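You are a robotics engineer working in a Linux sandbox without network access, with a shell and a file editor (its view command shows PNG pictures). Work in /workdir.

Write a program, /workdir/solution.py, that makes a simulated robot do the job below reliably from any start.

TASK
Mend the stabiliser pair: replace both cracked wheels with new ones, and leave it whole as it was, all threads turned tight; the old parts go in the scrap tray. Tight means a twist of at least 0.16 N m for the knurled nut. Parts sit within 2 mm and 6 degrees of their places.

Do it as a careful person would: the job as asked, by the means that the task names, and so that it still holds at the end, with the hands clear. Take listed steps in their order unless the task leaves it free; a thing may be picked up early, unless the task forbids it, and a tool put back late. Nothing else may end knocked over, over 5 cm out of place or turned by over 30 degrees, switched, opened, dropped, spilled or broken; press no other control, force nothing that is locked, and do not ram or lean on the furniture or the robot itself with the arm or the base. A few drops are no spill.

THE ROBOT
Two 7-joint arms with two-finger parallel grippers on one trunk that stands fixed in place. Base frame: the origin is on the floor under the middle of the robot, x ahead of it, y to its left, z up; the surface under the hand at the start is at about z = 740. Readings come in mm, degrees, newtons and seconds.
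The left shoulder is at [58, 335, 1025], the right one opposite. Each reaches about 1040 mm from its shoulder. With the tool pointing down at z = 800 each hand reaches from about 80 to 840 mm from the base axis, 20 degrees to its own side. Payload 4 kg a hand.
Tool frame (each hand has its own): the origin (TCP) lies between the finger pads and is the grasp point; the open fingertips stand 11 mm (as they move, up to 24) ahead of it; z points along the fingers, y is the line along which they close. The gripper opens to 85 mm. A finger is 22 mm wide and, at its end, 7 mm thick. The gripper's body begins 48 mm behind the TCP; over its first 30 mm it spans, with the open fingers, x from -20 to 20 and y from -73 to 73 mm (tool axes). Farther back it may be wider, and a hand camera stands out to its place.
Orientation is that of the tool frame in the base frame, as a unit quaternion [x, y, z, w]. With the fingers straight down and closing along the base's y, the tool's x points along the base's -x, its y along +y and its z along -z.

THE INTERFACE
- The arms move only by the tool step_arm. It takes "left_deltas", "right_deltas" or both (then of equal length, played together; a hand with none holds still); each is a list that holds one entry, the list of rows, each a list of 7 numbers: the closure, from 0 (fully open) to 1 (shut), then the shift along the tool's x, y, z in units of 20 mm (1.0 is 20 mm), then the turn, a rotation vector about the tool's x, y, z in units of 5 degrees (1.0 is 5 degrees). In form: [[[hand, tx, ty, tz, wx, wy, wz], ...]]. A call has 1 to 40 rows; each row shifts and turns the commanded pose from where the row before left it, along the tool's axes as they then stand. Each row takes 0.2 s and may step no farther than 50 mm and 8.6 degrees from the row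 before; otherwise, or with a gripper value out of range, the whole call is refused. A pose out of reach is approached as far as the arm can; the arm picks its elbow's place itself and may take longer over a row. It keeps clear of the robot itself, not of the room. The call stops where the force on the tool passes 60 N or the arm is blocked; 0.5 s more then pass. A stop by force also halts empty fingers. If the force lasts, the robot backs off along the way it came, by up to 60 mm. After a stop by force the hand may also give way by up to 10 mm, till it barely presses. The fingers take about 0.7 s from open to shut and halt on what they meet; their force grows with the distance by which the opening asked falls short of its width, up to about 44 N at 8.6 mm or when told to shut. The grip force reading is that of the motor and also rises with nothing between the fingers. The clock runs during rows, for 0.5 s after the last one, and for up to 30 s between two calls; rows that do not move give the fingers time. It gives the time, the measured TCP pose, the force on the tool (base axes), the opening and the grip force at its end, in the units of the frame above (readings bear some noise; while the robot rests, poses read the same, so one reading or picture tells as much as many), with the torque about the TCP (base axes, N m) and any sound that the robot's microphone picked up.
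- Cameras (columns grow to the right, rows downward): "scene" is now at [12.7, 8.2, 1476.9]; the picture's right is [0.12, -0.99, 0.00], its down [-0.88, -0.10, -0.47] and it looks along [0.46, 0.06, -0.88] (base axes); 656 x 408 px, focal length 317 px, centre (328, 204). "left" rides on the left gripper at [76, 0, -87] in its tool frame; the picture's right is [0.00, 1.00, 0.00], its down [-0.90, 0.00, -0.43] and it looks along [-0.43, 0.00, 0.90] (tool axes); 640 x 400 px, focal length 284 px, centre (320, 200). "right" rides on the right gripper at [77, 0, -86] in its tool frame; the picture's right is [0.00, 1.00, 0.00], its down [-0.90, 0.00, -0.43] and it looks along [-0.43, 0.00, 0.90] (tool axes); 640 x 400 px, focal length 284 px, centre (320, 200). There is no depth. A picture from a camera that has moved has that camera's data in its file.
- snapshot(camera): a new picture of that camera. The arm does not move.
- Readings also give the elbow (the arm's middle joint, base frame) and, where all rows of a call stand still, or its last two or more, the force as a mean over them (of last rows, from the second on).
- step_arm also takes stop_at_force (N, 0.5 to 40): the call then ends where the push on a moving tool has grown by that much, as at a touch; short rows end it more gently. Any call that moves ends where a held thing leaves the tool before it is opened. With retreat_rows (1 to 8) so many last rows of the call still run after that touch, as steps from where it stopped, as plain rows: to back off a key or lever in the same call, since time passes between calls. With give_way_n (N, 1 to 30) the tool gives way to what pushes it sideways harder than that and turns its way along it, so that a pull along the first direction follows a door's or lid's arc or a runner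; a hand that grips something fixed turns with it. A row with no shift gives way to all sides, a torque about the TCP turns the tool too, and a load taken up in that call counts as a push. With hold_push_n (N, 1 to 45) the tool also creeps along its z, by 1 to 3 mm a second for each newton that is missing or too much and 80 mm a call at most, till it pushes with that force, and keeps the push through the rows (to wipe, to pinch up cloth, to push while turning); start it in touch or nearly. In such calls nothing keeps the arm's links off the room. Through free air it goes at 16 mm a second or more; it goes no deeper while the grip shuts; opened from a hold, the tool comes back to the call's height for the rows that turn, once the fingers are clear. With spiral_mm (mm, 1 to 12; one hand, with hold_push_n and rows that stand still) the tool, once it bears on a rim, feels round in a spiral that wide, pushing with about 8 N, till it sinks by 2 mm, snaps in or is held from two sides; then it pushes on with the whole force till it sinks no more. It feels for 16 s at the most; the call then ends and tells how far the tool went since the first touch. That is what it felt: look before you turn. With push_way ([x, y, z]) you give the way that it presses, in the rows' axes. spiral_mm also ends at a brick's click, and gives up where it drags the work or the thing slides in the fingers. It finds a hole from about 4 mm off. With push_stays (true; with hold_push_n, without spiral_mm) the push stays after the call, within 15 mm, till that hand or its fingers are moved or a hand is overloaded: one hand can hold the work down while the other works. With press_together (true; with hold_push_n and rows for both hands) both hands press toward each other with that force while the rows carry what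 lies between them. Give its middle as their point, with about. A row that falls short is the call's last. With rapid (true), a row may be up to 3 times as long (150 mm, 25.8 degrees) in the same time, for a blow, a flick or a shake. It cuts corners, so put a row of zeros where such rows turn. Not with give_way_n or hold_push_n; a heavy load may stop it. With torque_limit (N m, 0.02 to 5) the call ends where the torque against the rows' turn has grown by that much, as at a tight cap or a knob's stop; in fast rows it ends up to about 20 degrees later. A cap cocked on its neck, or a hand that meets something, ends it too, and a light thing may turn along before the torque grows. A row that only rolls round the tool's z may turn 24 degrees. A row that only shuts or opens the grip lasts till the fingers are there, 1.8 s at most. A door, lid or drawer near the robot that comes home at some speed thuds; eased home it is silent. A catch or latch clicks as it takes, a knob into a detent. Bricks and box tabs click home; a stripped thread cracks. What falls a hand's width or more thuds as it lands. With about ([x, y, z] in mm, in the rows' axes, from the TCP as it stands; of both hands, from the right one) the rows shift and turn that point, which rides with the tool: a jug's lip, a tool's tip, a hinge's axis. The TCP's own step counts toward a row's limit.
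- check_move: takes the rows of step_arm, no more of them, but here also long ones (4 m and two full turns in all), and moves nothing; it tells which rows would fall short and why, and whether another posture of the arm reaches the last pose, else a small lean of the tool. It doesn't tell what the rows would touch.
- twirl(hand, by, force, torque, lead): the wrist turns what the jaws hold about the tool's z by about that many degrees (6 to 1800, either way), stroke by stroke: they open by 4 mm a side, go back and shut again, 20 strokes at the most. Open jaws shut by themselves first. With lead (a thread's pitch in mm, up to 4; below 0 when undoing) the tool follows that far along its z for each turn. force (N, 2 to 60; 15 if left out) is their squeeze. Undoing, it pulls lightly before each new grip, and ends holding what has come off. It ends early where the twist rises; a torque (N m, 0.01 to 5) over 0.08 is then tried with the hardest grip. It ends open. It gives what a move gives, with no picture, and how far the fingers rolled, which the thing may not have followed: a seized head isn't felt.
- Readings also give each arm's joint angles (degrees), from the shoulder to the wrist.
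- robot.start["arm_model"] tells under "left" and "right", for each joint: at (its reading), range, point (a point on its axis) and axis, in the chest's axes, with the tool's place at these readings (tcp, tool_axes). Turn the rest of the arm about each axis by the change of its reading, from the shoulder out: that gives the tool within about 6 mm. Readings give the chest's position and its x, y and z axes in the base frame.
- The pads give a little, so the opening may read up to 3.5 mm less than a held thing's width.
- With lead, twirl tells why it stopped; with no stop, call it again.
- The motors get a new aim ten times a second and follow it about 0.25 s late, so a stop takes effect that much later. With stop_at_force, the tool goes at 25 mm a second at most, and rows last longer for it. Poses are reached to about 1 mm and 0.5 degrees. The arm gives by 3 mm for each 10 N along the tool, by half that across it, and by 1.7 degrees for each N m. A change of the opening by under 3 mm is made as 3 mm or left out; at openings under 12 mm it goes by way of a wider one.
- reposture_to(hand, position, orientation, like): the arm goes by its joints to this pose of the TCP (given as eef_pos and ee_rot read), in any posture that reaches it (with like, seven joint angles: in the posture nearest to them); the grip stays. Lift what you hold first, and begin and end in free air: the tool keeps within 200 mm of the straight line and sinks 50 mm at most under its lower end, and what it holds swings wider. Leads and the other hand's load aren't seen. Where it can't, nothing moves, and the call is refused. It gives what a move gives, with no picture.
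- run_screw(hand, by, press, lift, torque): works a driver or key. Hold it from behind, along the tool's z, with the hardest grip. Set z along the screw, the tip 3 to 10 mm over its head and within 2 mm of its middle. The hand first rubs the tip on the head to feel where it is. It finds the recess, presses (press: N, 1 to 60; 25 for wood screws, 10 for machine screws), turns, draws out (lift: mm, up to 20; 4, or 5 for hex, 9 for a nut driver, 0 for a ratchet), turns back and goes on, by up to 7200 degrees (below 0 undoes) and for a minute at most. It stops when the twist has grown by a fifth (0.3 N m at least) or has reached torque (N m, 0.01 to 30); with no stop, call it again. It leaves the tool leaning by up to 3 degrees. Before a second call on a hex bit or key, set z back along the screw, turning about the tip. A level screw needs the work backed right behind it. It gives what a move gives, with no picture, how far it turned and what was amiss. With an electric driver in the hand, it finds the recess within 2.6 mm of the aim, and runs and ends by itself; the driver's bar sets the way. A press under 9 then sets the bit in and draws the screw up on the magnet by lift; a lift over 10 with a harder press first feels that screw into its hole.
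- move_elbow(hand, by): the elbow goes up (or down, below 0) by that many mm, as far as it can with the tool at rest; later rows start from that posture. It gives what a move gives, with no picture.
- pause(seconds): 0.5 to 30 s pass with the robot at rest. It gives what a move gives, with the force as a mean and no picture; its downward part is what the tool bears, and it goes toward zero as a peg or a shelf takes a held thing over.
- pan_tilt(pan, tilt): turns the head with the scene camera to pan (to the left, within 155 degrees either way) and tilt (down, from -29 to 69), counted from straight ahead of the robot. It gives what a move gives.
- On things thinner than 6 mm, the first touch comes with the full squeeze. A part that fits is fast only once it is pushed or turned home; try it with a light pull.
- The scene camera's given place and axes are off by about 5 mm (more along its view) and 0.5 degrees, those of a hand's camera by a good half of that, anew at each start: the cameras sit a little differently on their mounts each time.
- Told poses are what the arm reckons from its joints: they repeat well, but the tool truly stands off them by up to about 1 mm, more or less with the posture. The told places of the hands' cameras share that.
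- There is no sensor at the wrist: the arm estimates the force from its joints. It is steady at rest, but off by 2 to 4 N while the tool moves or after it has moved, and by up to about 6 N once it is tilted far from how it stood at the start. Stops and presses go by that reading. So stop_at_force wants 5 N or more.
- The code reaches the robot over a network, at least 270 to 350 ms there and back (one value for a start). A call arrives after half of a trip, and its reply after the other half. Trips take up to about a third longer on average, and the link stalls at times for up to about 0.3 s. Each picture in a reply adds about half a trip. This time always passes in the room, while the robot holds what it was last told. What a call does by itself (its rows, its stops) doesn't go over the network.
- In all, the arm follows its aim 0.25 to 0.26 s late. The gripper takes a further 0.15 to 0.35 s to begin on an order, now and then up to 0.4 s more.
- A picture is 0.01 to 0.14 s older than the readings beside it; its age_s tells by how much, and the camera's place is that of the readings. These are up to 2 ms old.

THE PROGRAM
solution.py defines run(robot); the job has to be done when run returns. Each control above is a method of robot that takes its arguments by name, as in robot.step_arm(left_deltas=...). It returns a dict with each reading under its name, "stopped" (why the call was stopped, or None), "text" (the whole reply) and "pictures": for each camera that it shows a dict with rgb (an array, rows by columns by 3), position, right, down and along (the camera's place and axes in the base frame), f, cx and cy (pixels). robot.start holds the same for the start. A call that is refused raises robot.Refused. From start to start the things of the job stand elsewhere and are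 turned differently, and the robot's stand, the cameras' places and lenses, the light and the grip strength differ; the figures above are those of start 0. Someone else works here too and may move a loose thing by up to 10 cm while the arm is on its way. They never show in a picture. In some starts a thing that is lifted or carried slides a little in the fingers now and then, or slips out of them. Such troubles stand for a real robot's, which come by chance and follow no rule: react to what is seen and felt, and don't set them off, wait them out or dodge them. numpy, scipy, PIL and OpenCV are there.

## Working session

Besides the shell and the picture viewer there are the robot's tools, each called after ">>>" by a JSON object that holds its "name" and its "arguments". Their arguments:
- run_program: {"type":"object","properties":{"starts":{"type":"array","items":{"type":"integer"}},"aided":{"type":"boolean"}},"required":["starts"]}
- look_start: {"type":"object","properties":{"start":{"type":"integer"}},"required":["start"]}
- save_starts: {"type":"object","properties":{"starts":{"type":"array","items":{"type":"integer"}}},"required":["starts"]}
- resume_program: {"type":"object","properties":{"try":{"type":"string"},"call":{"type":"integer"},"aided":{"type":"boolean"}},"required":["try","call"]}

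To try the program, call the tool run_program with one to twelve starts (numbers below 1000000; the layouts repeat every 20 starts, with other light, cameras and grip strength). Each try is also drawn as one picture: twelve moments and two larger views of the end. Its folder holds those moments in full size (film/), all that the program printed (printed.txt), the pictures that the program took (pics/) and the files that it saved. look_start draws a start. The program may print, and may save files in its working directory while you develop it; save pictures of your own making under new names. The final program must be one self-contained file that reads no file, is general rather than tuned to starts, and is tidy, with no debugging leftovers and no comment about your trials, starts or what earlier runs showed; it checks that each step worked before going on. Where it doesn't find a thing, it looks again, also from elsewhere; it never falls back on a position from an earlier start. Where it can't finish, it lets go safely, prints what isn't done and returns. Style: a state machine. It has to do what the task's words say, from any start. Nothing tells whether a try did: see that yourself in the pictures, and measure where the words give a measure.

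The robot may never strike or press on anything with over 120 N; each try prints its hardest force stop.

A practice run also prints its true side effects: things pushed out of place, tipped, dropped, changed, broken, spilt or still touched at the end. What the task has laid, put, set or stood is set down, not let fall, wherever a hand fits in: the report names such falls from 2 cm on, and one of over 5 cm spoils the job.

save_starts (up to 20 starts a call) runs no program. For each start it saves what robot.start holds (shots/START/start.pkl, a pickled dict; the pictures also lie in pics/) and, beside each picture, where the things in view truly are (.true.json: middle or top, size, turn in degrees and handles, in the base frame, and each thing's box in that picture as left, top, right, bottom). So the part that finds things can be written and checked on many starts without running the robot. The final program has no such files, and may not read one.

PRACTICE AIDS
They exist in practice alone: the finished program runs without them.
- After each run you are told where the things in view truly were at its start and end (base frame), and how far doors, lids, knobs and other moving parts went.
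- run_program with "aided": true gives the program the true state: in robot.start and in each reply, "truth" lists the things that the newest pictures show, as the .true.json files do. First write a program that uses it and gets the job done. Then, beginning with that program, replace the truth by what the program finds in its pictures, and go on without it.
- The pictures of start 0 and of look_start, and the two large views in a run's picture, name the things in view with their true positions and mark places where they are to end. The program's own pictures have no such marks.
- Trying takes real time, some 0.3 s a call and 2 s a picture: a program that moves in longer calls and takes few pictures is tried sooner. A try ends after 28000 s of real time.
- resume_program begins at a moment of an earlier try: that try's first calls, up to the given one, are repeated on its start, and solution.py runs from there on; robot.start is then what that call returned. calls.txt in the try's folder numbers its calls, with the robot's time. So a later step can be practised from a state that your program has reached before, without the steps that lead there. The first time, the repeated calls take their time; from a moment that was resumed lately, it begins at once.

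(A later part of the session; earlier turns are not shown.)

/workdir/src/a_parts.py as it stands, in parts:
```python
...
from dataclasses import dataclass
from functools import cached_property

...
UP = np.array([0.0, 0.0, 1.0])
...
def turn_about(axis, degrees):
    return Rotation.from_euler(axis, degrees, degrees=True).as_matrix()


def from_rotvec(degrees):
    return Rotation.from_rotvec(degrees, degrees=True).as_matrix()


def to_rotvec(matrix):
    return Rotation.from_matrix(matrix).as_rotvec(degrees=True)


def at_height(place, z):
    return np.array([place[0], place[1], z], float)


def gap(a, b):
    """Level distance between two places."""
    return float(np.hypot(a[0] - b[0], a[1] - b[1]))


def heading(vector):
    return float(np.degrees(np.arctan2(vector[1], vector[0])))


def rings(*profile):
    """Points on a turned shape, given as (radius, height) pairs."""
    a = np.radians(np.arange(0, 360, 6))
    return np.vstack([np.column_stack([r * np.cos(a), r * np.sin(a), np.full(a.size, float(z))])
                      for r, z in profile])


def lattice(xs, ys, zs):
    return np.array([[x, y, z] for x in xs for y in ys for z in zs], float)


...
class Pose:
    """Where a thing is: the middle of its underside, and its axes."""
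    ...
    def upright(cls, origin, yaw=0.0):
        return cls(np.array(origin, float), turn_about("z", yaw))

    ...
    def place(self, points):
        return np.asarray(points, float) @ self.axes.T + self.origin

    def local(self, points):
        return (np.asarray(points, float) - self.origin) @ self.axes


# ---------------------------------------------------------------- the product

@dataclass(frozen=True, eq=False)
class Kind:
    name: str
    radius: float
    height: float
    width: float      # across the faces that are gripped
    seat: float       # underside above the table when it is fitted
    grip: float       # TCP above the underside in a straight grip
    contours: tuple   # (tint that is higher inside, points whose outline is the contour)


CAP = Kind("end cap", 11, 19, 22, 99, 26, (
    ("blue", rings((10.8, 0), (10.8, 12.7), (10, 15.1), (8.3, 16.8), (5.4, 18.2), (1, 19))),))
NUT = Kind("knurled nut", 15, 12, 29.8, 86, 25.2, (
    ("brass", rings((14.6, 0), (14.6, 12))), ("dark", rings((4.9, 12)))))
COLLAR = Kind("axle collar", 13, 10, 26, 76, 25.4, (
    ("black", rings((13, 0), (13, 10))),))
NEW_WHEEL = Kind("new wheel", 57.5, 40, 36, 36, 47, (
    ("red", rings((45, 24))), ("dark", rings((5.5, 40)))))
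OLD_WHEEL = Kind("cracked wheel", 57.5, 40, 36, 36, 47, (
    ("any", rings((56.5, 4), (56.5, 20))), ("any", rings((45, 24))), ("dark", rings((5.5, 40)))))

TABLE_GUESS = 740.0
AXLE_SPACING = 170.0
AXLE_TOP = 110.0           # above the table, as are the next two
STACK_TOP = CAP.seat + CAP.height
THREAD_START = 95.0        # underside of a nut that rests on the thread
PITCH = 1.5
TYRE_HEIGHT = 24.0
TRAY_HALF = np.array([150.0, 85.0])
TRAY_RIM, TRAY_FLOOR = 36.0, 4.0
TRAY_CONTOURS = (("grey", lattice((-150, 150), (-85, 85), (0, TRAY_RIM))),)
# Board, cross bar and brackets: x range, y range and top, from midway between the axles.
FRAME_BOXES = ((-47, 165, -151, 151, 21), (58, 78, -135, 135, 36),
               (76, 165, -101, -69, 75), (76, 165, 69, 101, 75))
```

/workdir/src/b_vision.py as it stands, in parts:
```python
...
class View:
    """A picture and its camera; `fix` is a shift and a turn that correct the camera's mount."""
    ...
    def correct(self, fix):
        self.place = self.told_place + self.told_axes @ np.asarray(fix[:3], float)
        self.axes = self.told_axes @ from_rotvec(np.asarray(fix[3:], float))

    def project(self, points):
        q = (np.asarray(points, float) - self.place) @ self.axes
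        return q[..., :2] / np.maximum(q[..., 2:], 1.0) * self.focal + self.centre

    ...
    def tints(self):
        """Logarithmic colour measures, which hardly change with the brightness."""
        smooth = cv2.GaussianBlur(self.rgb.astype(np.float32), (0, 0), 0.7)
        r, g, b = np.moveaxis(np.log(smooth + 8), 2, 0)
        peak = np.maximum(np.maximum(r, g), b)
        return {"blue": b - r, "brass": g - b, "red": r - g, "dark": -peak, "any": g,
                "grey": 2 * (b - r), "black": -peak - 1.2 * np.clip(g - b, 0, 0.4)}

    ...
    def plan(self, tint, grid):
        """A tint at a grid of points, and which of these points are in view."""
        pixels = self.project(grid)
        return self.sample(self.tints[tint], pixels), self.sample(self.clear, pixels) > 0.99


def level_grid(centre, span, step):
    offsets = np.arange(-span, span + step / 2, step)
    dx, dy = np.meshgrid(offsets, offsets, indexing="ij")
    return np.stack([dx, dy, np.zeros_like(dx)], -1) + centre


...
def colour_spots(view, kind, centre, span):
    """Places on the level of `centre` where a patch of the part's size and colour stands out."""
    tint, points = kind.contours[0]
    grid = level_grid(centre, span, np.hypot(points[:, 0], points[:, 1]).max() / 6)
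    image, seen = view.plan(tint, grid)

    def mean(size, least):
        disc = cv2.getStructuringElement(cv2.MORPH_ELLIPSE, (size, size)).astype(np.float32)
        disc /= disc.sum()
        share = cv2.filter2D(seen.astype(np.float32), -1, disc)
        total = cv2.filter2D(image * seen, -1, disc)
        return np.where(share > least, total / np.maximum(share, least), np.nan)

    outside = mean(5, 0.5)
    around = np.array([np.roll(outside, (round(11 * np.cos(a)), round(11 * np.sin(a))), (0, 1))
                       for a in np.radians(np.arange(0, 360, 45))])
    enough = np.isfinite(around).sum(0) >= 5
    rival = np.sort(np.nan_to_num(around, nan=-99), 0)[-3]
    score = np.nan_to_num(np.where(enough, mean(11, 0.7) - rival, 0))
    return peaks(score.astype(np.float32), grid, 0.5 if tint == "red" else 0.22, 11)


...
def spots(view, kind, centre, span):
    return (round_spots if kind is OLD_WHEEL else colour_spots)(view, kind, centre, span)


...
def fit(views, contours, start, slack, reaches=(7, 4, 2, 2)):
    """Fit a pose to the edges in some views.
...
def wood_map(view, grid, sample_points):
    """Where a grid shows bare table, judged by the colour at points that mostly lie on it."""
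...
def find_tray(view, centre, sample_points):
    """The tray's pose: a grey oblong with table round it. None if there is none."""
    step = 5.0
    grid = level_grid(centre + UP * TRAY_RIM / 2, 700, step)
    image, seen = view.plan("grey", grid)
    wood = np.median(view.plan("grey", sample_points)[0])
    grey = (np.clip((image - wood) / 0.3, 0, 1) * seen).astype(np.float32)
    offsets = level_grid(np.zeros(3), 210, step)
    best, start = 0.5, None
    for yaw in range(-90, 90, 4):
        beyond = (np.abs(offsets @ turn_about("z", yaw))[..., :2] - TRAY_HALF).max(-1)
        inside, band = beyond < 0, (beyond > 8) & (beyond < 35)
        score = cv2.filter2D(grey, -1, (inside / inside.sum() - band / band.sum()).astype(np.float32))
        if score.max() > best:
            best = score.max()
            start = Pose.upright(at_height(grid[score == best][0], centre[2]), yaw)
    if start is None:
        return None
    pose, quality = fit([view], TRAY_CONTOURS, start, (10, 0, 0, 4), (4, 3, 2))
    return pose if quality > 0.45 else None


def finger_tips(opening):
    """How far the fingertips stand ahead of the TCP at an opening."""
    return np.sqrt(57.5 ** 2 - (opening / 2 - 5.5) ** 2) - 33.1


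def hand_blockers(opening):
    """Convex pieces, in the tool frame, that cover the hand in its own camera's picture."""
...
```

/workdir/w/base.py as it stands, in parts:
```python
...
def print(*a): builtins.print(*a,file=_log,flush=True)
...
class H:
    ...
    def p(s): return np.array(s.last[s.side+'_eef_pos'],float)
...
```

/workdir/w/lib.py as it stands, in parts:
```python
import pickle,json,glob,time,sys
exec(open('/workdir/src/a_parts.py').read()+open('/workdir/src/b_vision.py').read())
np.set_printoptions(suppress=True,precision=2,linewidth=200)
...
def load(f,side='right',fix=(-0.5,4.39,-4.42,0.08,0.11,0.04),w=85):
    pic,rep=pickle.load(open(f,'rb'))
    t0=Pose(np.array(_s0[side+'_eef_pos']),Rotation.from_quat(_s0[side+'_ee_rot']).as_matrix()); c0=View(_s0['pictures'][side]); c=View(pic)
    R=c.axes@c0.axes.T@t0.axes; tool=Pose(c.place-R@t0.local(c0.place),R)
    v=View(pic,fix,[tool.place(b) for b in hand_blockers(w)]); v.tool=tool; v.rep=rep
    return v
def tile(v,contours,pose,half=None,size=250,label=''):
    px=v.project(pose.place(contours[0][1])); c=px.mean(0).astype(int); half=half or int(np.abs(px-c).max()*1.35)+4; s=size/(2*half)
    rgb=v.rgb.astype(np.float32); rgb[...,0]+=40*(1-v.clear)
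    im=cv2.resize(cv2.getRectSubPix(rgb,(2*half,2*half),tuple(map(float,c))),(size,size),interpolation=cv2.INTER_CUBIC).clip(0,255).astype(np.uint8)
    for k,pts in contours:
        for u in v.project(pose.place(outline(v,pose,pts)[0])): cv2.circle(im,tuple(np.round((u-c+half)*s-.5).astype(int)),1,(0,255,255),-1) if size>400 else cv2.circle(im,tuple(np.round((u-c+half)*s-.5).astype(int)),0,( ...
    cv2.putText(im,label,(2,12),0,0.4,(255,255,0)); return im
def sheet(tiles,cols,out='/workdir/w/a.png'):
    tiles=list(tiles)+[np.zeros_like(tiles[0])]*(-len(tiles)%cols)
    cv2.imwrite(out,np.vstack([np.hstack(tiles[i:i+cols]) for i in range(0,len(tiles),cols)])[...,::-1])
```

```bash
cd /workdir && python - <<'E'
import re
a=open('src/a_parts.py').read()
i=a.index('@dataclass(frozen=True, eq=False)'); j=a.index('TABLE_GUESS')
a=a[:i]+'''@dataclass(frozen=True, eq=False)
class Kind:
    name: str
    bulk: tuple       # (radius, height) of the cylinders that it fills; the last one is gripped
    seat: float       # underside above the table when it is fitted
    grip: float       # TCP above the underside in a straight grip
    colour: str       # the tint in which it stands out
    contours: tuple   # (tint that is higher inside, points whose outline is the contour)

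    @property
    def radius(self):
        return self.bulk[0][0]

    @property
    def width(self):
        return 2 * self.bulk[-1][0]

    @property
    def height(self):
        return self.bulk[-1][1]

    @property
    def middle(self):
        """The middle of its main contour."""
        return UP * self.contours[0][1][:, 2].mean()


WHEEL_BULK = ((57.5, 23), (18, 40))
CAP = Kind("end cap", ((11, 19),), 99, 26, "blue", (
    ("blue", rings((10.8, 0), (10.8, 12.7), (10, 15.1), (8.3, 16.8), (5.4, 18.2), (1, 19))),))
NUT = Kind("knurled nut", ((15, 12),), 86, 25.4, "brass", (
    ("brass", rings((14.6, 0), (14.6, 12))), ("dark", rings((4.9, 12)))))
COLLAR = Kind("axle collar", ((13, 10),), 76, 25.2, "black", (
    ("black", rings((13, 0), (13, 10))),))
NEW_WHEEL = Kind("new wheel", WHEEL_BULK, 36, 47, "red", (
    ("rim", rings((47.5, 22.4))), ("dark", rings((5.5, 40)))))
OLD_WHEEL = Kind("cracked wheel", WHEEL_BULK, 36, 47, "any", (
    ("any", rings((56.7, 6), (56.7, 20))), ("any", rings((44.4, 22.1))), ("dark", rings((5.5, 40)))))

'''+a[j:]
a=a.replace("TYRE_HEIGHT = 24.0\n","")
a=a.replace('''# Board, cross bar and brackets: x range, y range and top, from midway between the axles.
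FRAME_BOXES = ((-47, 165, -151, 151, 21), (58, 78, -135, 135, 36),
               (76, 165, -101, -69, 75), (76, 165, 69, 101, 75))''','''# Board, cross bar, brackets and leaflet: middle, half size and top, from midway between the axles.
FRAME_BOXES = (((59, 0), (106, 151), 21), ((68, 0), (10, 135), 36), ((120, -85), (45, 16), 75),
               ((120, 85), (45, 16), 75), ((340, 0), (100, 330), 270))''')
a=a.replace("from functools import cached_property","from enum import Enum, auto\nfrom functools import cached_property")
a=a.replace('''        return (np.asarray(points, float) - self.origin) @ self.axes
''','''        return (np.asarray(points, float) - self.origin) @ self.axes

    def times(self, inner):
        return Pose(self.place(inner.origin), self.axes @ inner.axes)
''')
open('src/a_parts.py','w').write(a)
b=open('src/b_vision.py').read()
b=b.replace('''"grey": 2 * (b - r), "black": -peak - 1.2 * np.clip(g - b, 0, 0.4)}''','''"grey": 2 * (b - r), "black": -peak - 1.2 * np.clip(g - b, 0, 0.4),
                "rim": (smooth[..., 0] - smooth[..., 1]) / 60}''')
b=b.replace('''    tint, points = kind.contours[0]
    grid = level_grid(centre, span, np.hypot(points[:, 0], points[:, 1]).max() / 6)
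    image, seen = view.plan(tint, grid)''','''    grid = level_grid(centre, span, kind.contours[0][1][:, 0].max() / 6)
    image, seen = view.plan(kind.colour, grid)''')
b=b.replace('0.5 if tint == "red" else 0.22','0.5 if kind is NEW_WHEEL else 0.22')
open('src/b_vision.py','w').write(b)
E
cat > src/c_hands.py <<'E'


# ---------------------------------------------------------------- the hands

DOWN = np.diag([-1.0, 1.0, -1.0])
WIDE = 85.0
STILL = [0.0] * 6


class Mishap(Exception):
    """A step went wrong, and another attempt may mend it."""


def tool_pose(aim):
    """An aim is the TCP's x, y and z, a yaw, and a lean about the two yawed level axes."""
    return Pose(np.array(aim[:3], float), turn_about("z", aim[3]) @ from_rotvec([*aim[4:], 0]) @ DOWN)


def lean_for(direction):
    """The lean at which a direction that is given in the tool's axes points up."""
    direction = DOWN @ direction
    hinge = np.cross(direction, UP)
    size = max(np.linalg.norm(hinge), 1e-9)
    return hinge[:2] / size * np.degrees(np.arctan2(size, direction[2]))


def raised(aim, by):
    return aim + [0, 0, by, 0, 0, 0]


def hand_hull(opening):
    """Points on the fingers, the gripper's body and its camera, in the tool frame."""
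    tip, inner = finger_tips(opening), opening / 2
    half = np.vstack([lattice((-11, 0, 11), (inner, inner + 7), (tip,)),
                      lattice((-13, 0, 13), (inner + 17,), (tip - 20,)),
                      lattice((-20, 0, 20), (inner + 20, inner + 34), (-30,)),
                      lattice((-20, 0, 20), (0, 25, 50, 73), (-48,)),
                      lattice((-45, 45, 75, 100), (0, 15, 30), (-70,))])
    return np.vstack([half, half * [1, -1, 1]])


class Hand:
    """One arm: what it was last told, what it last read, and what it holds."""

    def __init__(self, robot, side):
        self.robot, self.side = robot, side
        self.sign = 1 if side == "left" else -1
        self.shoulder = np.array([60.0, 330.0 * self.sign, 1025.0])
        self.reading = robot.start
        self.fix = np.zeros(6)
        self.asked = WIDE
        self.load = self.grasp = None
        self.aim = np.zeros(6)
        self.aim[3] = self.yaw_at(self.tool.origin, 177 - self.read("joint angles")[6] * self.sign ** 2)
        self.aim = self.measured()

    def read(self, name):
        return np.array(self.reading[f"{self.side}_{name}"], float)

    @property
    def tool(self):
        return Pose(self.read("eef_pos"), Rotation.from_quat(self.read("ee_rot")).as_matrix())

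    @property
    def opening(self):
        return float(self.read("grip_width"))

    @property
    def carried(self):
        """The pose of the load."""
        return self.tool.times(self.grasp)

    def measured(self):
        tool = self.tool
        lean = lean_for(tool.axes[2])
        yaw = heading((tool.axes @ DOWN @ from_rotvec([*lean, 0]).T)[:, 0])
        return np.array([*tool.origin, yaw + 360 * round((self.aim[3] - yaw) / 360), *lean])

    def yaw_at(self, place, twist=110):
        """The yaw at a place for a twist of the wrist, which may go from 20 to 335."""
        return heading(place[:2] - self.shoulder[:2]) + self.sign * twist

    def aim_at(self, place, twist=110):
        return np.array([*place, self.yaw_at(place, twist), 0, 0], float)

    def aim_for_load(self, place, twist=110):
        """The aim that stands the load upright with its underside at a place."""
        aim = np.array([0, 0, 0, self.yaw_at(place, twist), *lean_for(self.grasp.axis)])
        aim[:3] = place - tool_pose(aim).place(self.grasp.origin)
        return aim

    def overreach(self, aim):
        """By how much an aim puts the wrist too near to the shoulder or too far from it."""
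        span = np.linalg.norm(tool_pose(aim).place([0, 0, -310]) - self.shoulder)
        return max(256 - span, span - 718, 0)

    def look(self):
        picture = self.robot.snapshot(camera=self.side)["pictures"][self.side]
        return View(picture, self.fix, [self.tool.place(piece) for piece in hand_blockers(self.opening)])

    def play(self, rows, end, **options):
        """Run rows that lead to the aim `end`. True if a stop that was asked for cut them short."""
        start, closure = self.aim, 1 - self.asked / WIDE
        rows = [[float(value) for value in (closure, *row)] for row in rows]
        self.reading = self.robot.step_arm(**{f"{self.side}_deltas": [rows]}, **options)
        stop = self.reading["stopped"] or ""
        self.aim = end
        if "row's line" in stop:
            way = end[:3] - start[:3]
            self.aim = start + (end - start) * ((self.tool.origin - start[:3]) @ way) / (way @ way)
        elif stop or "hold_push_n" in options:
            self.aim = self.measured()
        if self.load and ("left the tool" in stop or self.opening < self.load.kind.width - 6):
            self.load.pose, self.load.known = self.carried, False
            name, self.load = self.load.kind.name, None
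            raise Mishap(f"the {name} slipped out of the fingers")
        if stop and not options:
            raise Mishap(f"the {self.side} arm was stopped")
        return bool(stop)

    def move(self, aim, step=40.0, **options):
        """Go straight to an aim, at most `step` mm a row."""
        change = aim - self.aim
        rolls = np.allclose(change[[0, 1, 4, 5]], 0) and abs(change[2]) < 0.01 + abs(change[3]) / 100
        turn = abs(change[3]) + np.linalg.norm(change[4:])
        count = int(max(np.linalg.norm(change[:3]) / step, turn / (23 if rolls else 8))) + 1
        aims = np.linspace(self.aim, aim, count + 1)
        for first in range(0, count, 40):
            leg = aims[first:first + 41]
            poses = [tool_pose(each) for each in leg]
            rows = [[*a.local(b.origin) / 20, *to_rotvec(a.axes.T @ b.axes) / 5]
                    for a, b in zip(poses, poses[1:])]
            if self.play(rows, leg[-1], **options):
                return True
        return False

    def rise(self, by, step=40.0, **options):
        return self.move(raised(self.aim, by), step, **options)

    def feel_down(self, depth, force=7.0):
        """Sink gently. True if something was met on the way."""
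        return self.rise(-depth, 3.0, stop_at_force=force)

    def roll(self, degrees, rise=0.0, **options):
        return self.move(self.aim + [0, 0, rise, degrees, 0, 0], **options)

    def settle(self):
        """In free air, take out what the tool truly stands off its aim."""
        goal = self.aim
        for _ in range(3):
            miss = self.measured() - goal
            if np.linalg.norm(miss[:3]) < 0.6 and np.abs(miss[3:]).max() < 0.4:
                return
            if np.linalg.norm(miss[:3]) > 15:
                self.aim = self.measured()
                raise Mishap(f"the {self.side} arm falls short")
            self.aim = goal + miss
            self.move(goal)

    def travel(self, aim, height):
        """Go to an aim by way of a height at which nothing is in the way."""
        if gap(self.aim, aim) > 4 or np.abs(self.aim - aim)[3:].max() > 4:
            if self.aim[2] < height - 1:
                self.rise(height - self.aim[2])
            self.move(raised(aim, max(height - aim[2], 0)))
        if np.abs(self.aim - aim).max() > 0.01:
            self.move(aim)

    def open(self, opening):
        self.load = None
        if opening != self.asked:
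            self.asked = opening
            self.play([STILL], self.aim)

    def shut(self):
        self.open(0.0)

    def take(self, part):
        """Shut the fingers on a part, which they centre between them."""
        self.shut()
        if abs(self.opening - part.kind.width) > 3:
            part.known = False
            raise Mishap(f"the fingers missed the {part.kind.name}")
        tool = self.tool
        middle = tool.local(part.pose.place(UP * part.kind.height / 2)) * [1, 0, 1]
        axis = tool.axes.T @ part.pose.axis * [1, 0, 1]
        axis /= np.linalg.norm(axis)
        across = np.array([0.0, 1.0, 0.0])
        self.load = part
        self.grasp = Pose(middle - axis * part.kind.height / 2,
                          np.column_stack([np.cross(across, axis), across, axis]))
E
sed -i 's/177 - self.read("joint angles")\[6\] \* self.sign \*\* 2)/177 - self.read("joint angles")[6])/' src/c_hands.py
python - <<'E'
import pickle,json,numpy as np
for i in range(20):
    th=json.load(open(f'/workdir/shots/{i}/pics/000_scene.true.json'))['things']
    A=np.mean([t['centre'] for t in th if t['name']=='cracked wheel'],0)
    s=pickle.load(open(f'/workdir/shots/{i}/start.pkl','rb'))
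    print(i,A[:2],'leaf',[np.array(t['centre'][:2])-A[:2] for t in th if t['name']=='leaflet'],'new',[t['centre'][:2] for t in th if t['name']=='new red wheel'],'tray',[(t['centre'][:2],t['yaw']) for t in th if t['name']=='scrap tray' and 'centre' in t],[round(x) for x in s['left_eef_pos']+s['right_eef_pos']])
E
```

```text
0 [395.  50.] leaf [array([318.,  97.])] new [[298.0, 306.0], [433.0, 492.0]] tray [([432.0, -317.0], -93.0)] [385, 250, 1138, 453, -72, 1078]
1 [ 395. -100.] leaf [array([317., -61.])] new [[325.0, 160.0], [622.0, 157.0]] tray [([409.0, -482.0], -118.0)] [452, 81, 1076, 460, -290, 1109]
2 [495.   0.] leaf [array([348.,  -1.])] new [[371.0, 270.0], [608.0, 271.0]] tray [([515.0, -302.0], -78.0)] [411, 206, 1121, 506, -198, 1034]
3 [445. -50.] leaf [] new [[362.0, 234.0], [593.0, 264.0]] tray [([521.0, -360.0], -107.0)] [502, 208, 1036, 420, -189, 1138]
4 [ 395. -100.] leaf [array([347.,  40.])] new [[294.0, 215.0], [513.0, 178.0]] tray [([481.0, -461.0], -62.0)] [452, 80, 1094, 469, -275, 1069]
5 [395.  50.] leaf [] new [[338.0, 433.0], [566.0, 384.0]] tray [] [427, 336, 1129, 374, -43, 1083]
6 [395.  50.] leaf [array([375., -22.])] new [[284.0, 321.0], [462.0, 353.0]] tray [([479.0, -274.0], -80.0)] [467, 278, 1090, 440, -132, 1055]
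7 [445.   0.] leaf [array([331.,   2.])] new [[345.0, 356.0], [564.0, 382.0]] tray [([418.0, -379.0], -90.0)] [451, 302, 1113, 444, -117, 1050]
8 [445.   0.] leaf [array([346.,  -5.])] new [[357.0, 337.0], [550.0, 288.0]] tray [([429.0, -381.0], -84.0)] [462, 286, 1094, 436, -145, 1057]
9 [595.   0.] leaf [] new [[502.0, 398.0], [701.0, 314.0]] tray [([582.0, -329.0], -75.0)] [496, 222, 1045, 429, -166, 1118]
10 [445.   0.] leaf [] new [[374.0, 376.0], [563.0, 301.0]] tray [([577.0, -328.0], -90.0)] [393, 239, 1128, 443, -126, 1053]
11 [395. -50.] leaf [array([303., -82.])] new [[340.0, 282.0], [687.0, 209.0]] tray [([383.0, -343.0], -80.0)] [428, 167, 1061, 399, -230, 1126]
12 [445. -50.] leaf [array([363.,  14.])] new [[333.0, 203.0], [623.0, 345.0]] tray [([432.0, -358.0], -104.0)] [515, 175, 1034, 422, -183, 1116]
13 [445. -50.] leaf [array([319., 132.])] new [[307.0, 222.0], [502.0, 197.0]] tray [([479.0, -347.0], -91.0)] [434, 152, 1112, 425, -176, 1104]
14 [395. 100.] leaf [] new [[303.0, 385.0], [485.0, 429.0]] tray [([447.0, -250.0], -104.0)] [408, 412, 1139, 376, -8, 1070]
15 [395. -50.] leaf [array([352., 127.])] new [[279.0, 217.0], [477.0, 307.0]] tray [([452.0, -357.0], -103.0)] [413, 202, 1098, 431, -160, 1067]
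16 [445.   0.] leaf [] new [[433.0, 309.0], [614.0, 283.0]] tray [([473.0, -351.0], -94.0)] [400, 227, 1112, 442, -130, 1060]
17 [445.  50.] leaf [] new [[516.0, 308.0], [517.0, 497.0]] tray [([483.0, -331.0], -72.0)] [389, 245, 1121, 438, -141, 1087]
18 [395. -50.] leaf [array([372., 140.])] new [[450.0, 331.0], [547.0, 173.0]] tray [([459.0, -374.0], -63.0)] [431, 161, 1092, 424, -176, 1112]
19 [445.  50.] leaf [] new [[377.0, 400.0], [571.0, 476.0]] tray [([469.0, -217.0], -89.0)] [414, 353, 1086, 445, -116, 1073]
```

```bash
cd /workdir && cat > src/d_bench.py <<'E'


# ---------------------------------------------------------------- what is where

@dataclass(eq=False)
class Axle:
    name: str
    place: np.ndarray
    reckoned: dict            # its place as each arm reckons it
    cap_touch: dict           # the height of each TCP when shut fingers touch its fitted cap


@dataclass(eq=False)
class Part:
    kind: Kind
    axle: Axle
    pose: Pose
    mounted: bool
    known: bool = True        # False once it may have left its pose

    def __str__(self):
        return f"{self.kind.name} of the {self.axle.name} axle"


def outside_box(points, middle, half):
    return (np.abs(points[..., :2] - middle) - half).max(-1)


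class Bench:
    """The table and the things on it, as they were last seen."""

    def __init__(self, right, left):
        self.table = TABLE_GUESS
        self.axles = [Axle(name, place, {}, {}) for name, place in (("right", right), ("left", left))]
        self.parts = [Part(kind, axle, self.seat(axle, kind), True)
                      for axle in self.axles for kind in (CAP, NUT, COLLAR, OLD_WHEEL)]
        self.tray = None

    @property
    def frame(self):
        right, left = (axle.place for axle in self.axles)
        return Pose.upright(at_height((right + left) / 2, self.table), heading(left - right) - 90)

    @property
    def bare_points(self):
        """Points of which most lie on the bare table."""
        return self.frame.place(lattice(range(-170, -70, 10), range(-250, 251, 10), (0,)))[None]

    def seat(self, axle, kind, side=None):
        return Pose.upright(at_height(axle.reckoned.get(side, axle.place), self.table + kind.seat))

    def part(self, kind, axle):
        return next(part for part in self.parts if part.kind is kind and part.axle is axle)

    def solids(self, points, without):
        """For each thing: how far the points lie beside it, and the height of its top."""
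        for part in self.parts:
            if part is not without and part.known:
                away = np.linalg.norm(points[:, :2] - part.pose.origin[:2], axis=1)
                for radius, top in part.kind.bulk:
                    yield away - radius, part.pose.origin[2] + top
        for axle in self.axles:
            yield np.linalg.norm(points[:, :2] - axle.place[:2], axis=1) - 5, self.table + AXLE_TOP
        local = self.frame.local(points)
        for middle, half, top in FRAME_BOXES:
            yield outside_box(local, middle, half), self.table + top
        beside = outside_box(self.tray.local(points), 0, TRAY_HALF - 2)
        yield beside, self.table + TRAY_FLOOR
        yield np.abs(beside) - 2, self.table + TRAY_RIM

    def crowding(self, points, without):
        """A measure of how near some points come to the things."""
        return sum(max(10 - np.maximum(beside, points[:, 2] - top).min(), 0) ** 2
                   for beside, top in self.solids(points, without))

    def ground(self, place, without):
        """The height of what lies under a place."""
        return max([self.table] + [top for beside, top in self.solids(place[None], without) if beside[0] < 0])

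    def explains(self, pose, sought):
        """Whether a sighting is of another part, whose place is known."""
        middle = pose.place(sought.kind.middle)
        return any(part is not sought and part.known and part.kind.radius * 3 > sought.kind.radius
                   and abs(part.kind.radius - sought.kind.radius) < 10
                   and gap(part.pose.place(part.kind.middle), middle) < part.kind.radius
                   for part in self.parts)

    def free_spots(self, view, part):
        """Places on the bare table with room for a part and the fingers, the handiest first."""
        room = part.kind.radius + 19
        offsets = level_grid(np.zeros(3), room, 4.0)
        near = np.linalg.norm(offsets, axis=-1) < room
        places = self.frame.place(lattice((-122, -135, -160), range(-420, 421, 10), (0,)))
        for beside, _ in list(self.solids(places, part)):
            places[beside < room + 8] = np.nan
        places = sorted(places[np.isfinite(places[:, 0])], key=lambda place: gap(place, part.axle.place))
        for place in places:
            if wood_map(view, offsets + place, self.bare_points)[near].mean() > 0.97:
                yield place


def find_axles(view):
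    """The places of the two axles, right one first, from their blue caps. None if not in view."""
    caps = colour_spots(view, CAP, np.array([480, 0, TABLE_GUESS + CAP.seat]) + CAP.middle, 330)
    pairs = [(a, b) for a in caps for b in caps
             if b[1] - a[1] > 0.8 * AXLE_SPACING and abs(gap(a, b) - AXLE_SPACING) < 12]
    for pair in pairs:
        wheels = [Pose.upright(at_height(cap, TABLE_GUESS + OLD_WHEEL.seat)) for cap in pair]
        if all(fit([view], OLD_WHEEL.contours[:2], wheel, (2, 0, 0, 0), (2, 2))[1] > 0.3 for wheel in wheels):
            return pair
    return None


def fit_mount(sightings, caps, slack, mount_slack):
    """Fit a camera's mount, and the places of the caps, to the pixels at which they were seen.

    A sighting is a view, the number of a cap and a pixel. `slack` is how far a cap may be off, level
    and in height. Returns the mount's correction, the places, and the worst miss in pixels.
    """
    scale = np.concatenate([np.repeat(mount_slack, 3), np.tile(np.array(slack)[[0, 0, 1]], len(caps))])

    def unpack(x):
        return (x * scale)[:6], caps + (x * scale)[6:].reshape(-1, 3)

    def misses(x):
        fix, places = unpack(x)
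        for view, _, _ in sightings:
            view.correct(fix)
        return np.concatenate([view.project(places[k]) - pixel for view, k, pixel in sightings])

    x = least_squares(lambda x: np.append(misses(x) / 0.3, x), np.zeros(scale.size), loss="soft_l1").x
    return (*unpack(x), np.abs(misses(x)).max())
E
cat > w/t6.py <<'E'
exec(open('w/lib.py').read()); exec(open('src/c_hands.py').read()); exec(open('src/d_bench.py').read())
T=[]
for i in range(20):
    s=pickle.load(open(f'shots/{i}/start.pkl','rb')); th=json.load(open(f'shots/{i}/pics/000_scene.true.json'))['things']
    v=View(s['pictures']['scene']); t0=time.time()
    ax=find_axles(v)
    tr=sorted([t['centre'] for t in th if t['name']=='cracked wheel'],key=lambda c:c[1])
    if ax is None: print(i,'NO AXLES',colour_spots(v, CAP, np.array([480, 0, 849.]), 330),tr); continue
    b=Bench(*ax)
    q=[round(fit([v], OLD_WHEEL.contours[:2], b.seat(a,OLD_WHEEL), (2, 0, 0, 0), (2, 2))[1],2) for a in b.axles]
    fix,_,miss=fit_mount([(v,k,v.project(ax[k])) for k in (0,1)],np.array([[c[0],c[1],839+CAP.middle[2]] for c in tr]),(0.01,0.01),(5,0.5))
    v.correct(fix); b=Bench(*np.array(tr))
    tray=find_tray(v,b.frame.origin,b.bare_points); b.tray=tray
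    tt=[t for t in th if t['name']=='scrap tray' and 'centre' in t]
    ws=[fit([v],NEW_WHEEL.contours[:1],Pose.upright(p-NEW_WHEEL.middle),(5,0,0,0),(3,2)) for p in spots(v,NEW_WHEEL,b.frame.origin+NEW_WHEEL.middle,650)]
    tw=np.array([t['centre'] for t in th if t['name']=='new red wheel'])
    sp=list(b.free_spots(v,b.parts[0])) if tray else []
    print(i,(ax[0]-tr[0])[:2],q,'tray',None if tray is None else (np.round((tray.origin-tt[0]['centre'])[:2]),round((heading(tray.axes[:,0])-tt[0]['yaw'])%180-90,1)) if tt else tray.origin,'wheels',[(round(min(gap(p.origin,w) for w in tw)),round(q,2)) for p,q in ws],'free',len(sp),round(time.time()-t0,1))
E
python w/t6.py
```

```text
0 [-7.4  3.8] [0.72, 0.68] tray (array([15., -8.]), 0.0) wheels [(3, 1.0), (3, 1.0)] free 192 1.0
1 [1.6 6.2] [0.7, 0.7] tray (array([ 13., -15.]), -0.6) wheels [(5, 1.0), (4, 1.0)] free 201 0.9
2 [-3.  -3.8] [0.54, 0.54] tray (array([ 16., -12.]), -0.3) wheels [(1, 1.0), (1, 1.0)] free 163 0.8
3 [-1.6 -0.6] [0.73, 0.67] tray (array([ 16., -13.]), -0.3) wheels [(2, 1.0), (2, 1.0)] free 225 0.9
4 [-3.8 -4.6] [0.73, 0.7] tray None wheels [(6, 1.0), (5, 1.0)] free 0 0.5
5 [-0.2 -1.6] [0.74, 0.67] tray [ 526.67 -336.71  740.  ] wheels [(3, 1.0), (3, 1.0)] free 247 1.0
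6 [-12.8  -1.6] [0.73, 0.72] tray (array([ 16., -10.]), -0.1) wheels [(2, 1.0), (3, 1.0)] free 210 0.9
7 [9.2 7. ] [0.7, 0.59] tray (array([ 12., -17.]), -0.1) wheels [(7, 1.0), (4, 1.0)] free 171 0.8
8 [-19.6  -3.8] [0.7, 0.66] tray (array([ 13., -16.]), -0.0) wheels [(3, 1.0), (1, 1.0)] free 178 0.8
9 [-5.8  3.4] [0.71, 0.64] tray (array([ 18., -16.]), 0.1) wheels [(7, 1.0), (7, 1.0)] free 182 0.8
10 [ 2. -2.] [0.77, 0.71] tray None wheels [(3, 1.0), (2, 1.0)] free 0 0.4
11 [-3.8  8.4] [0.72, 0.69] tray (array([ 11., -15.]), 0.3) wheels [(3, 1.0), (3, 0.91)] free 182 0.8
12 [ 0.2 -6. ] [0.77, 0.71] tray None wheels [(5, 1.0), (5, 1.0)] free 0 0.5
13 [11.   1.2] [0.69, 0.66] tray (array([ 17., -13.]), -0.2) wheels [(6, 1.0), (4, 1.0)] free 158 0.8
14 [-0.2  2.4] [0.75, 0.71] tray (array([12., -8.]), -0.5) wheels [(5, 1.0), (4, 1.0)] free 205 0.8
15 [  7.  -11.4] [0.74, 0.68] tray (array([ 15., -11.]), 0.2) wheels [(3, 1.0), (2, 1.0)] free 200 0.8
16 [-1.6 -0.2] [0.75, 0.67] tray (array([ 11., -12.]), -0.2) wheels [(5, 1.0), (4, 1.0)] free 215 0.8
17 [ 7.4 -5.2] [0.73, 0.69] tray (array([ 15., -16.]), -0.5) wheels [(7, 1.0), (5, 1.0)] free 234 0.9
18 [-12.8  -0.6] [0.74, 0.66] tray (array([ 12., -17.]), -0.6) wheels [(1, 1.0), (2, 1.0)] free 246 0.9
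19 [-17.8   0.2] [0.69, 0.63] tray (array([14., -9.]), -0.2) wheels [(0, 1.0), (1, 1.0)] free 185 0.8
```

```bash
cd /workdir && cat > w/t7.py <<'E'
exec(open('w/lib.py').read()); exec(open('src/c_hands.py').read()); exec(open('src/d_bench.py').read())
T=[]
for i in (0,4,10,12,7,9):
    s=pickle.load(open(f'shots/{i}/start.pkl','rb')); th=json.load(open(f'shots/{i}/pics/000_scene.true.json'))['things']
    v=View(s['pictures']['scene'])
    ax=find_axles(v)
    tr=sorted([t['centre'] for t in th if t['name']=='cracked wheel'],key=lambda c:c[1])
    fix,_,miss=fit_mount([(v,k,v.project(ax[k])) for k in (0,1)],np.array([[c[0],c[1],839+CAP.middle[2]] for c in tr]),(0.01,0.01),(5,0.5))
    v.correct(fix)
    tt=[t for t in th if t['name']=='scrap tray' and 'centre' in t][0]
    T.append(tile(v,TRAY_CONTOURS,Pose.upright(at_height(tt['centre'],740),tt['yaw']+90),size=420))
sheet(T,3)
E
python w/t7.py
```

```text
(no output)
```

View /workdir/w/a.png

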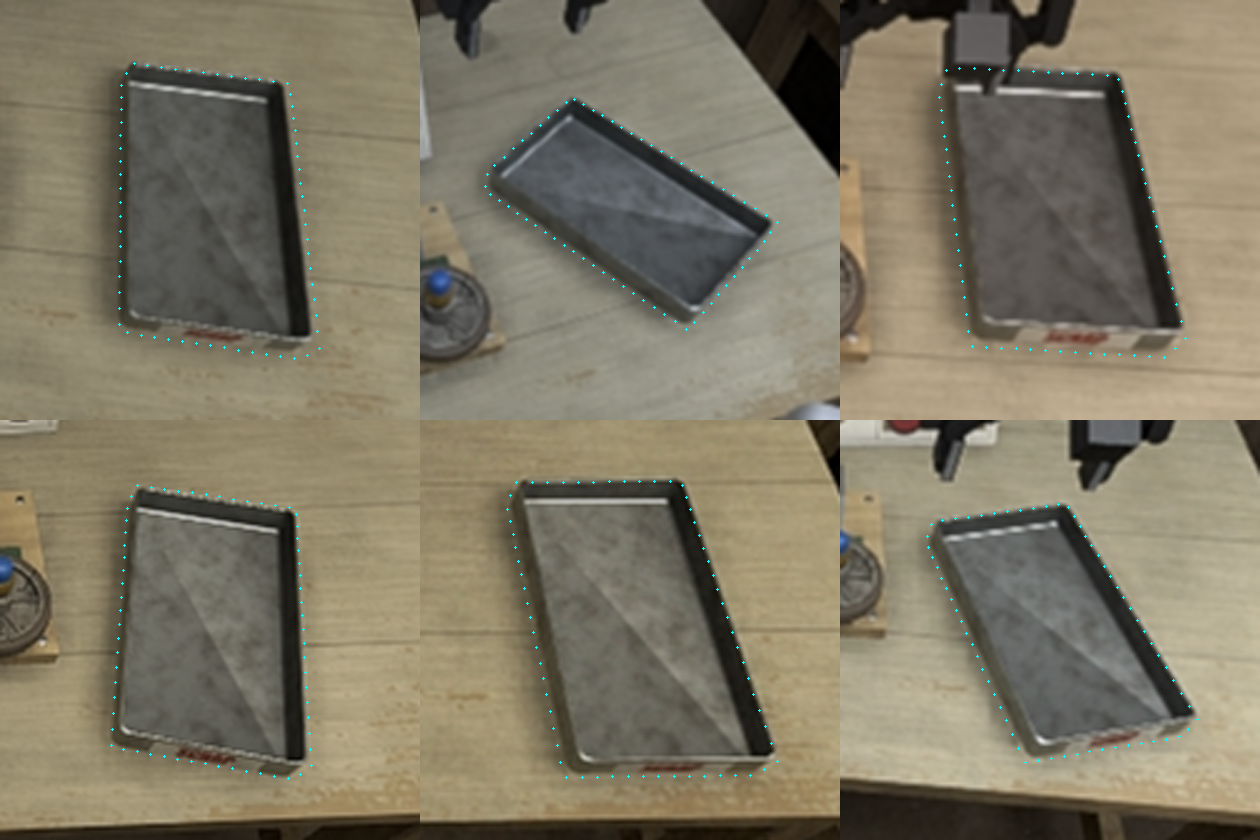

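```bash
cd /workdir && sed -i 's/TRAY_CONTOURS = .*/TRAY_CONTOURS = (("grey", lattice((-149, 149), (-84, 84), (TRAY_RIM,))),)/' src/a_parts.py && sed -i 's/"grey": 2 \* (b - r)/"grey": 2 * (b - r) - 0.5 * g/; s/grid = level_grid(centre + UP \* TRAY_RIM \/ 2, 700, step)/grid = level_grid(centre + UP * TRAY_RIM, 700, step)/' src/b_vision.py && sed -i 's/    return pose if quality > 0.45 else None/    print("  tq",round(best,2),round(quality,2),end=" ")\n&/' src/b_vision.py && python w/t6.py | cut -c1-110; sed -i '/print("  tq"/d' src/b_vision.py
```

```text
  tq 0.85 0.65 0 [-7.4  3.8] [0.72, 0.68] tray (array([-0.,  7.]), 0.4) wheels [(3, 1.0), (3, 1.0)] free 177 0
  tq 0.85 0.79 1 [1.6 6.2] [0.7, 0.7] tray (array([-4.,  5.]), -0.3) wheels [(5, 1.0), (4, 1.0)] free 187 0.6
  tq 0.78 0.72 2 [-3.  -3.8] [0.54, 0.54] tray (array([0., 3.]), 0.4) wheels [(1, 1.0), (1, 1.0)] free 151 0.6
  tq 0.79 0.87 3 [-1.6 -0.6] [0.73, 0.67] tray (array([1., 0.]), 0.0) wheels [(2, 1.0), (2, 1.0)] free 219 0.7
  tq 0.76 0.7 4 [-3.8 -4.6] [0.73, 0.7] tray (array([1., 3.]), -0.5) wheels [(6, 1.0), (5, 1.0)] free 213 0.7
  tq 0.8 0.61 5 [-0.2 -1.6] [0.74, 0.67] tray [ 508.79 -319.88  740.  ] wheels [(3, 1.0), (3, 1.0)] free 247 0
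  tq 0.71 0.37 6 [-12.8  -1.6] [0.73, 0.72] tray None wheels [(2, 1.0), (3, 1.0)] free 0 0.4
  tq 0.8 0.68 7 [9.2 7. ] [0.7, 0.59] tray (array([ 1., -0.]), 0.4) wheels [(7, 1.0), (4, 1.0)] free 165 0.7
  tq 0.72 0.68 8 [-19.6  -3.8] [0.7, 0.66] tray (array([2., 1.]), 0.1) wheels [(3, 1.0), (1, 1.0)] free 173 0.
  tq 0.85 0.81 9 [-5.8  3.4] [0.71, 0.64] tray (array([0., 1.]), 0.8) wheels [(7, 1.0), (7, 1.0)] free 176 0.6
  tq 0.72 0.81 10 [ 2. -2.] [0.77, 0.71] tray (array([5., 1.]), -0.1) wheels [(3, 1.0), (2, 1.0)] free 235 0.7
  tq 0.8 0.73 11 [-3.8  8.4] [0.72, 0.69] tray (array([ 1., -0.]), 0.4) wheels [(3, 1.0), (3, 0.91)] free 177 
  tq 0.88 0.79 12 [ 0.2 -6. ] [0.77, 0.71] tray (array([-5.,  5.]), -0.3) wheels [(5, 1.0), (5, 1.0)] free 134
  tq 0.83 0.79 13 [11.   1.2] [0.69, 0.66] tray (array([4., 1.]), 0.4) wheels [(6, 1.0), (4, 1.0)] free 157 0.
  tq 0.91 0.9 14 [-0.2  2.4] [0.75, 0.71] tray (array([-1.,  2.]), -0.1) wheels [(5, 1.0), (4, 1.0)] free 192 
  tq 0.83 0.72 15 [  7.  -11.4] [0.74, 0.68] tray (array([1., 3.]), 0.5) wheels [(3, 1.0), (2, 1.0)] free 186 
  tq 0.86 0.75 16 [-1.6 -0.2] [0.75, 0.67] tray (array([-3.,  3.]), 0.2) wheels [(5, 1.0), (4, 1.0)] free 201 
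  tq 0.76 0.87 17 [ 7.4 -5.2] [0.73, 0.69] tray (array([1., 1.]), -0.1) wheels [(7, 1.0), (5, 1.0)] free 225 1
  tq 0.84 0.76 18 [-12.8  -0.6] [0.74, 0.66] tray (array([-2.,  2.]), 0.1) wheels [(1, 1.0), (2, 1.0)] free 23
  tq 0.8 0.84 19 [-17.8   0.2] [0.69, 0.63] tray (array([2., 1.]), 0.1) wheels [(0, 1.0), (1, 1.0)] free 161 1
```

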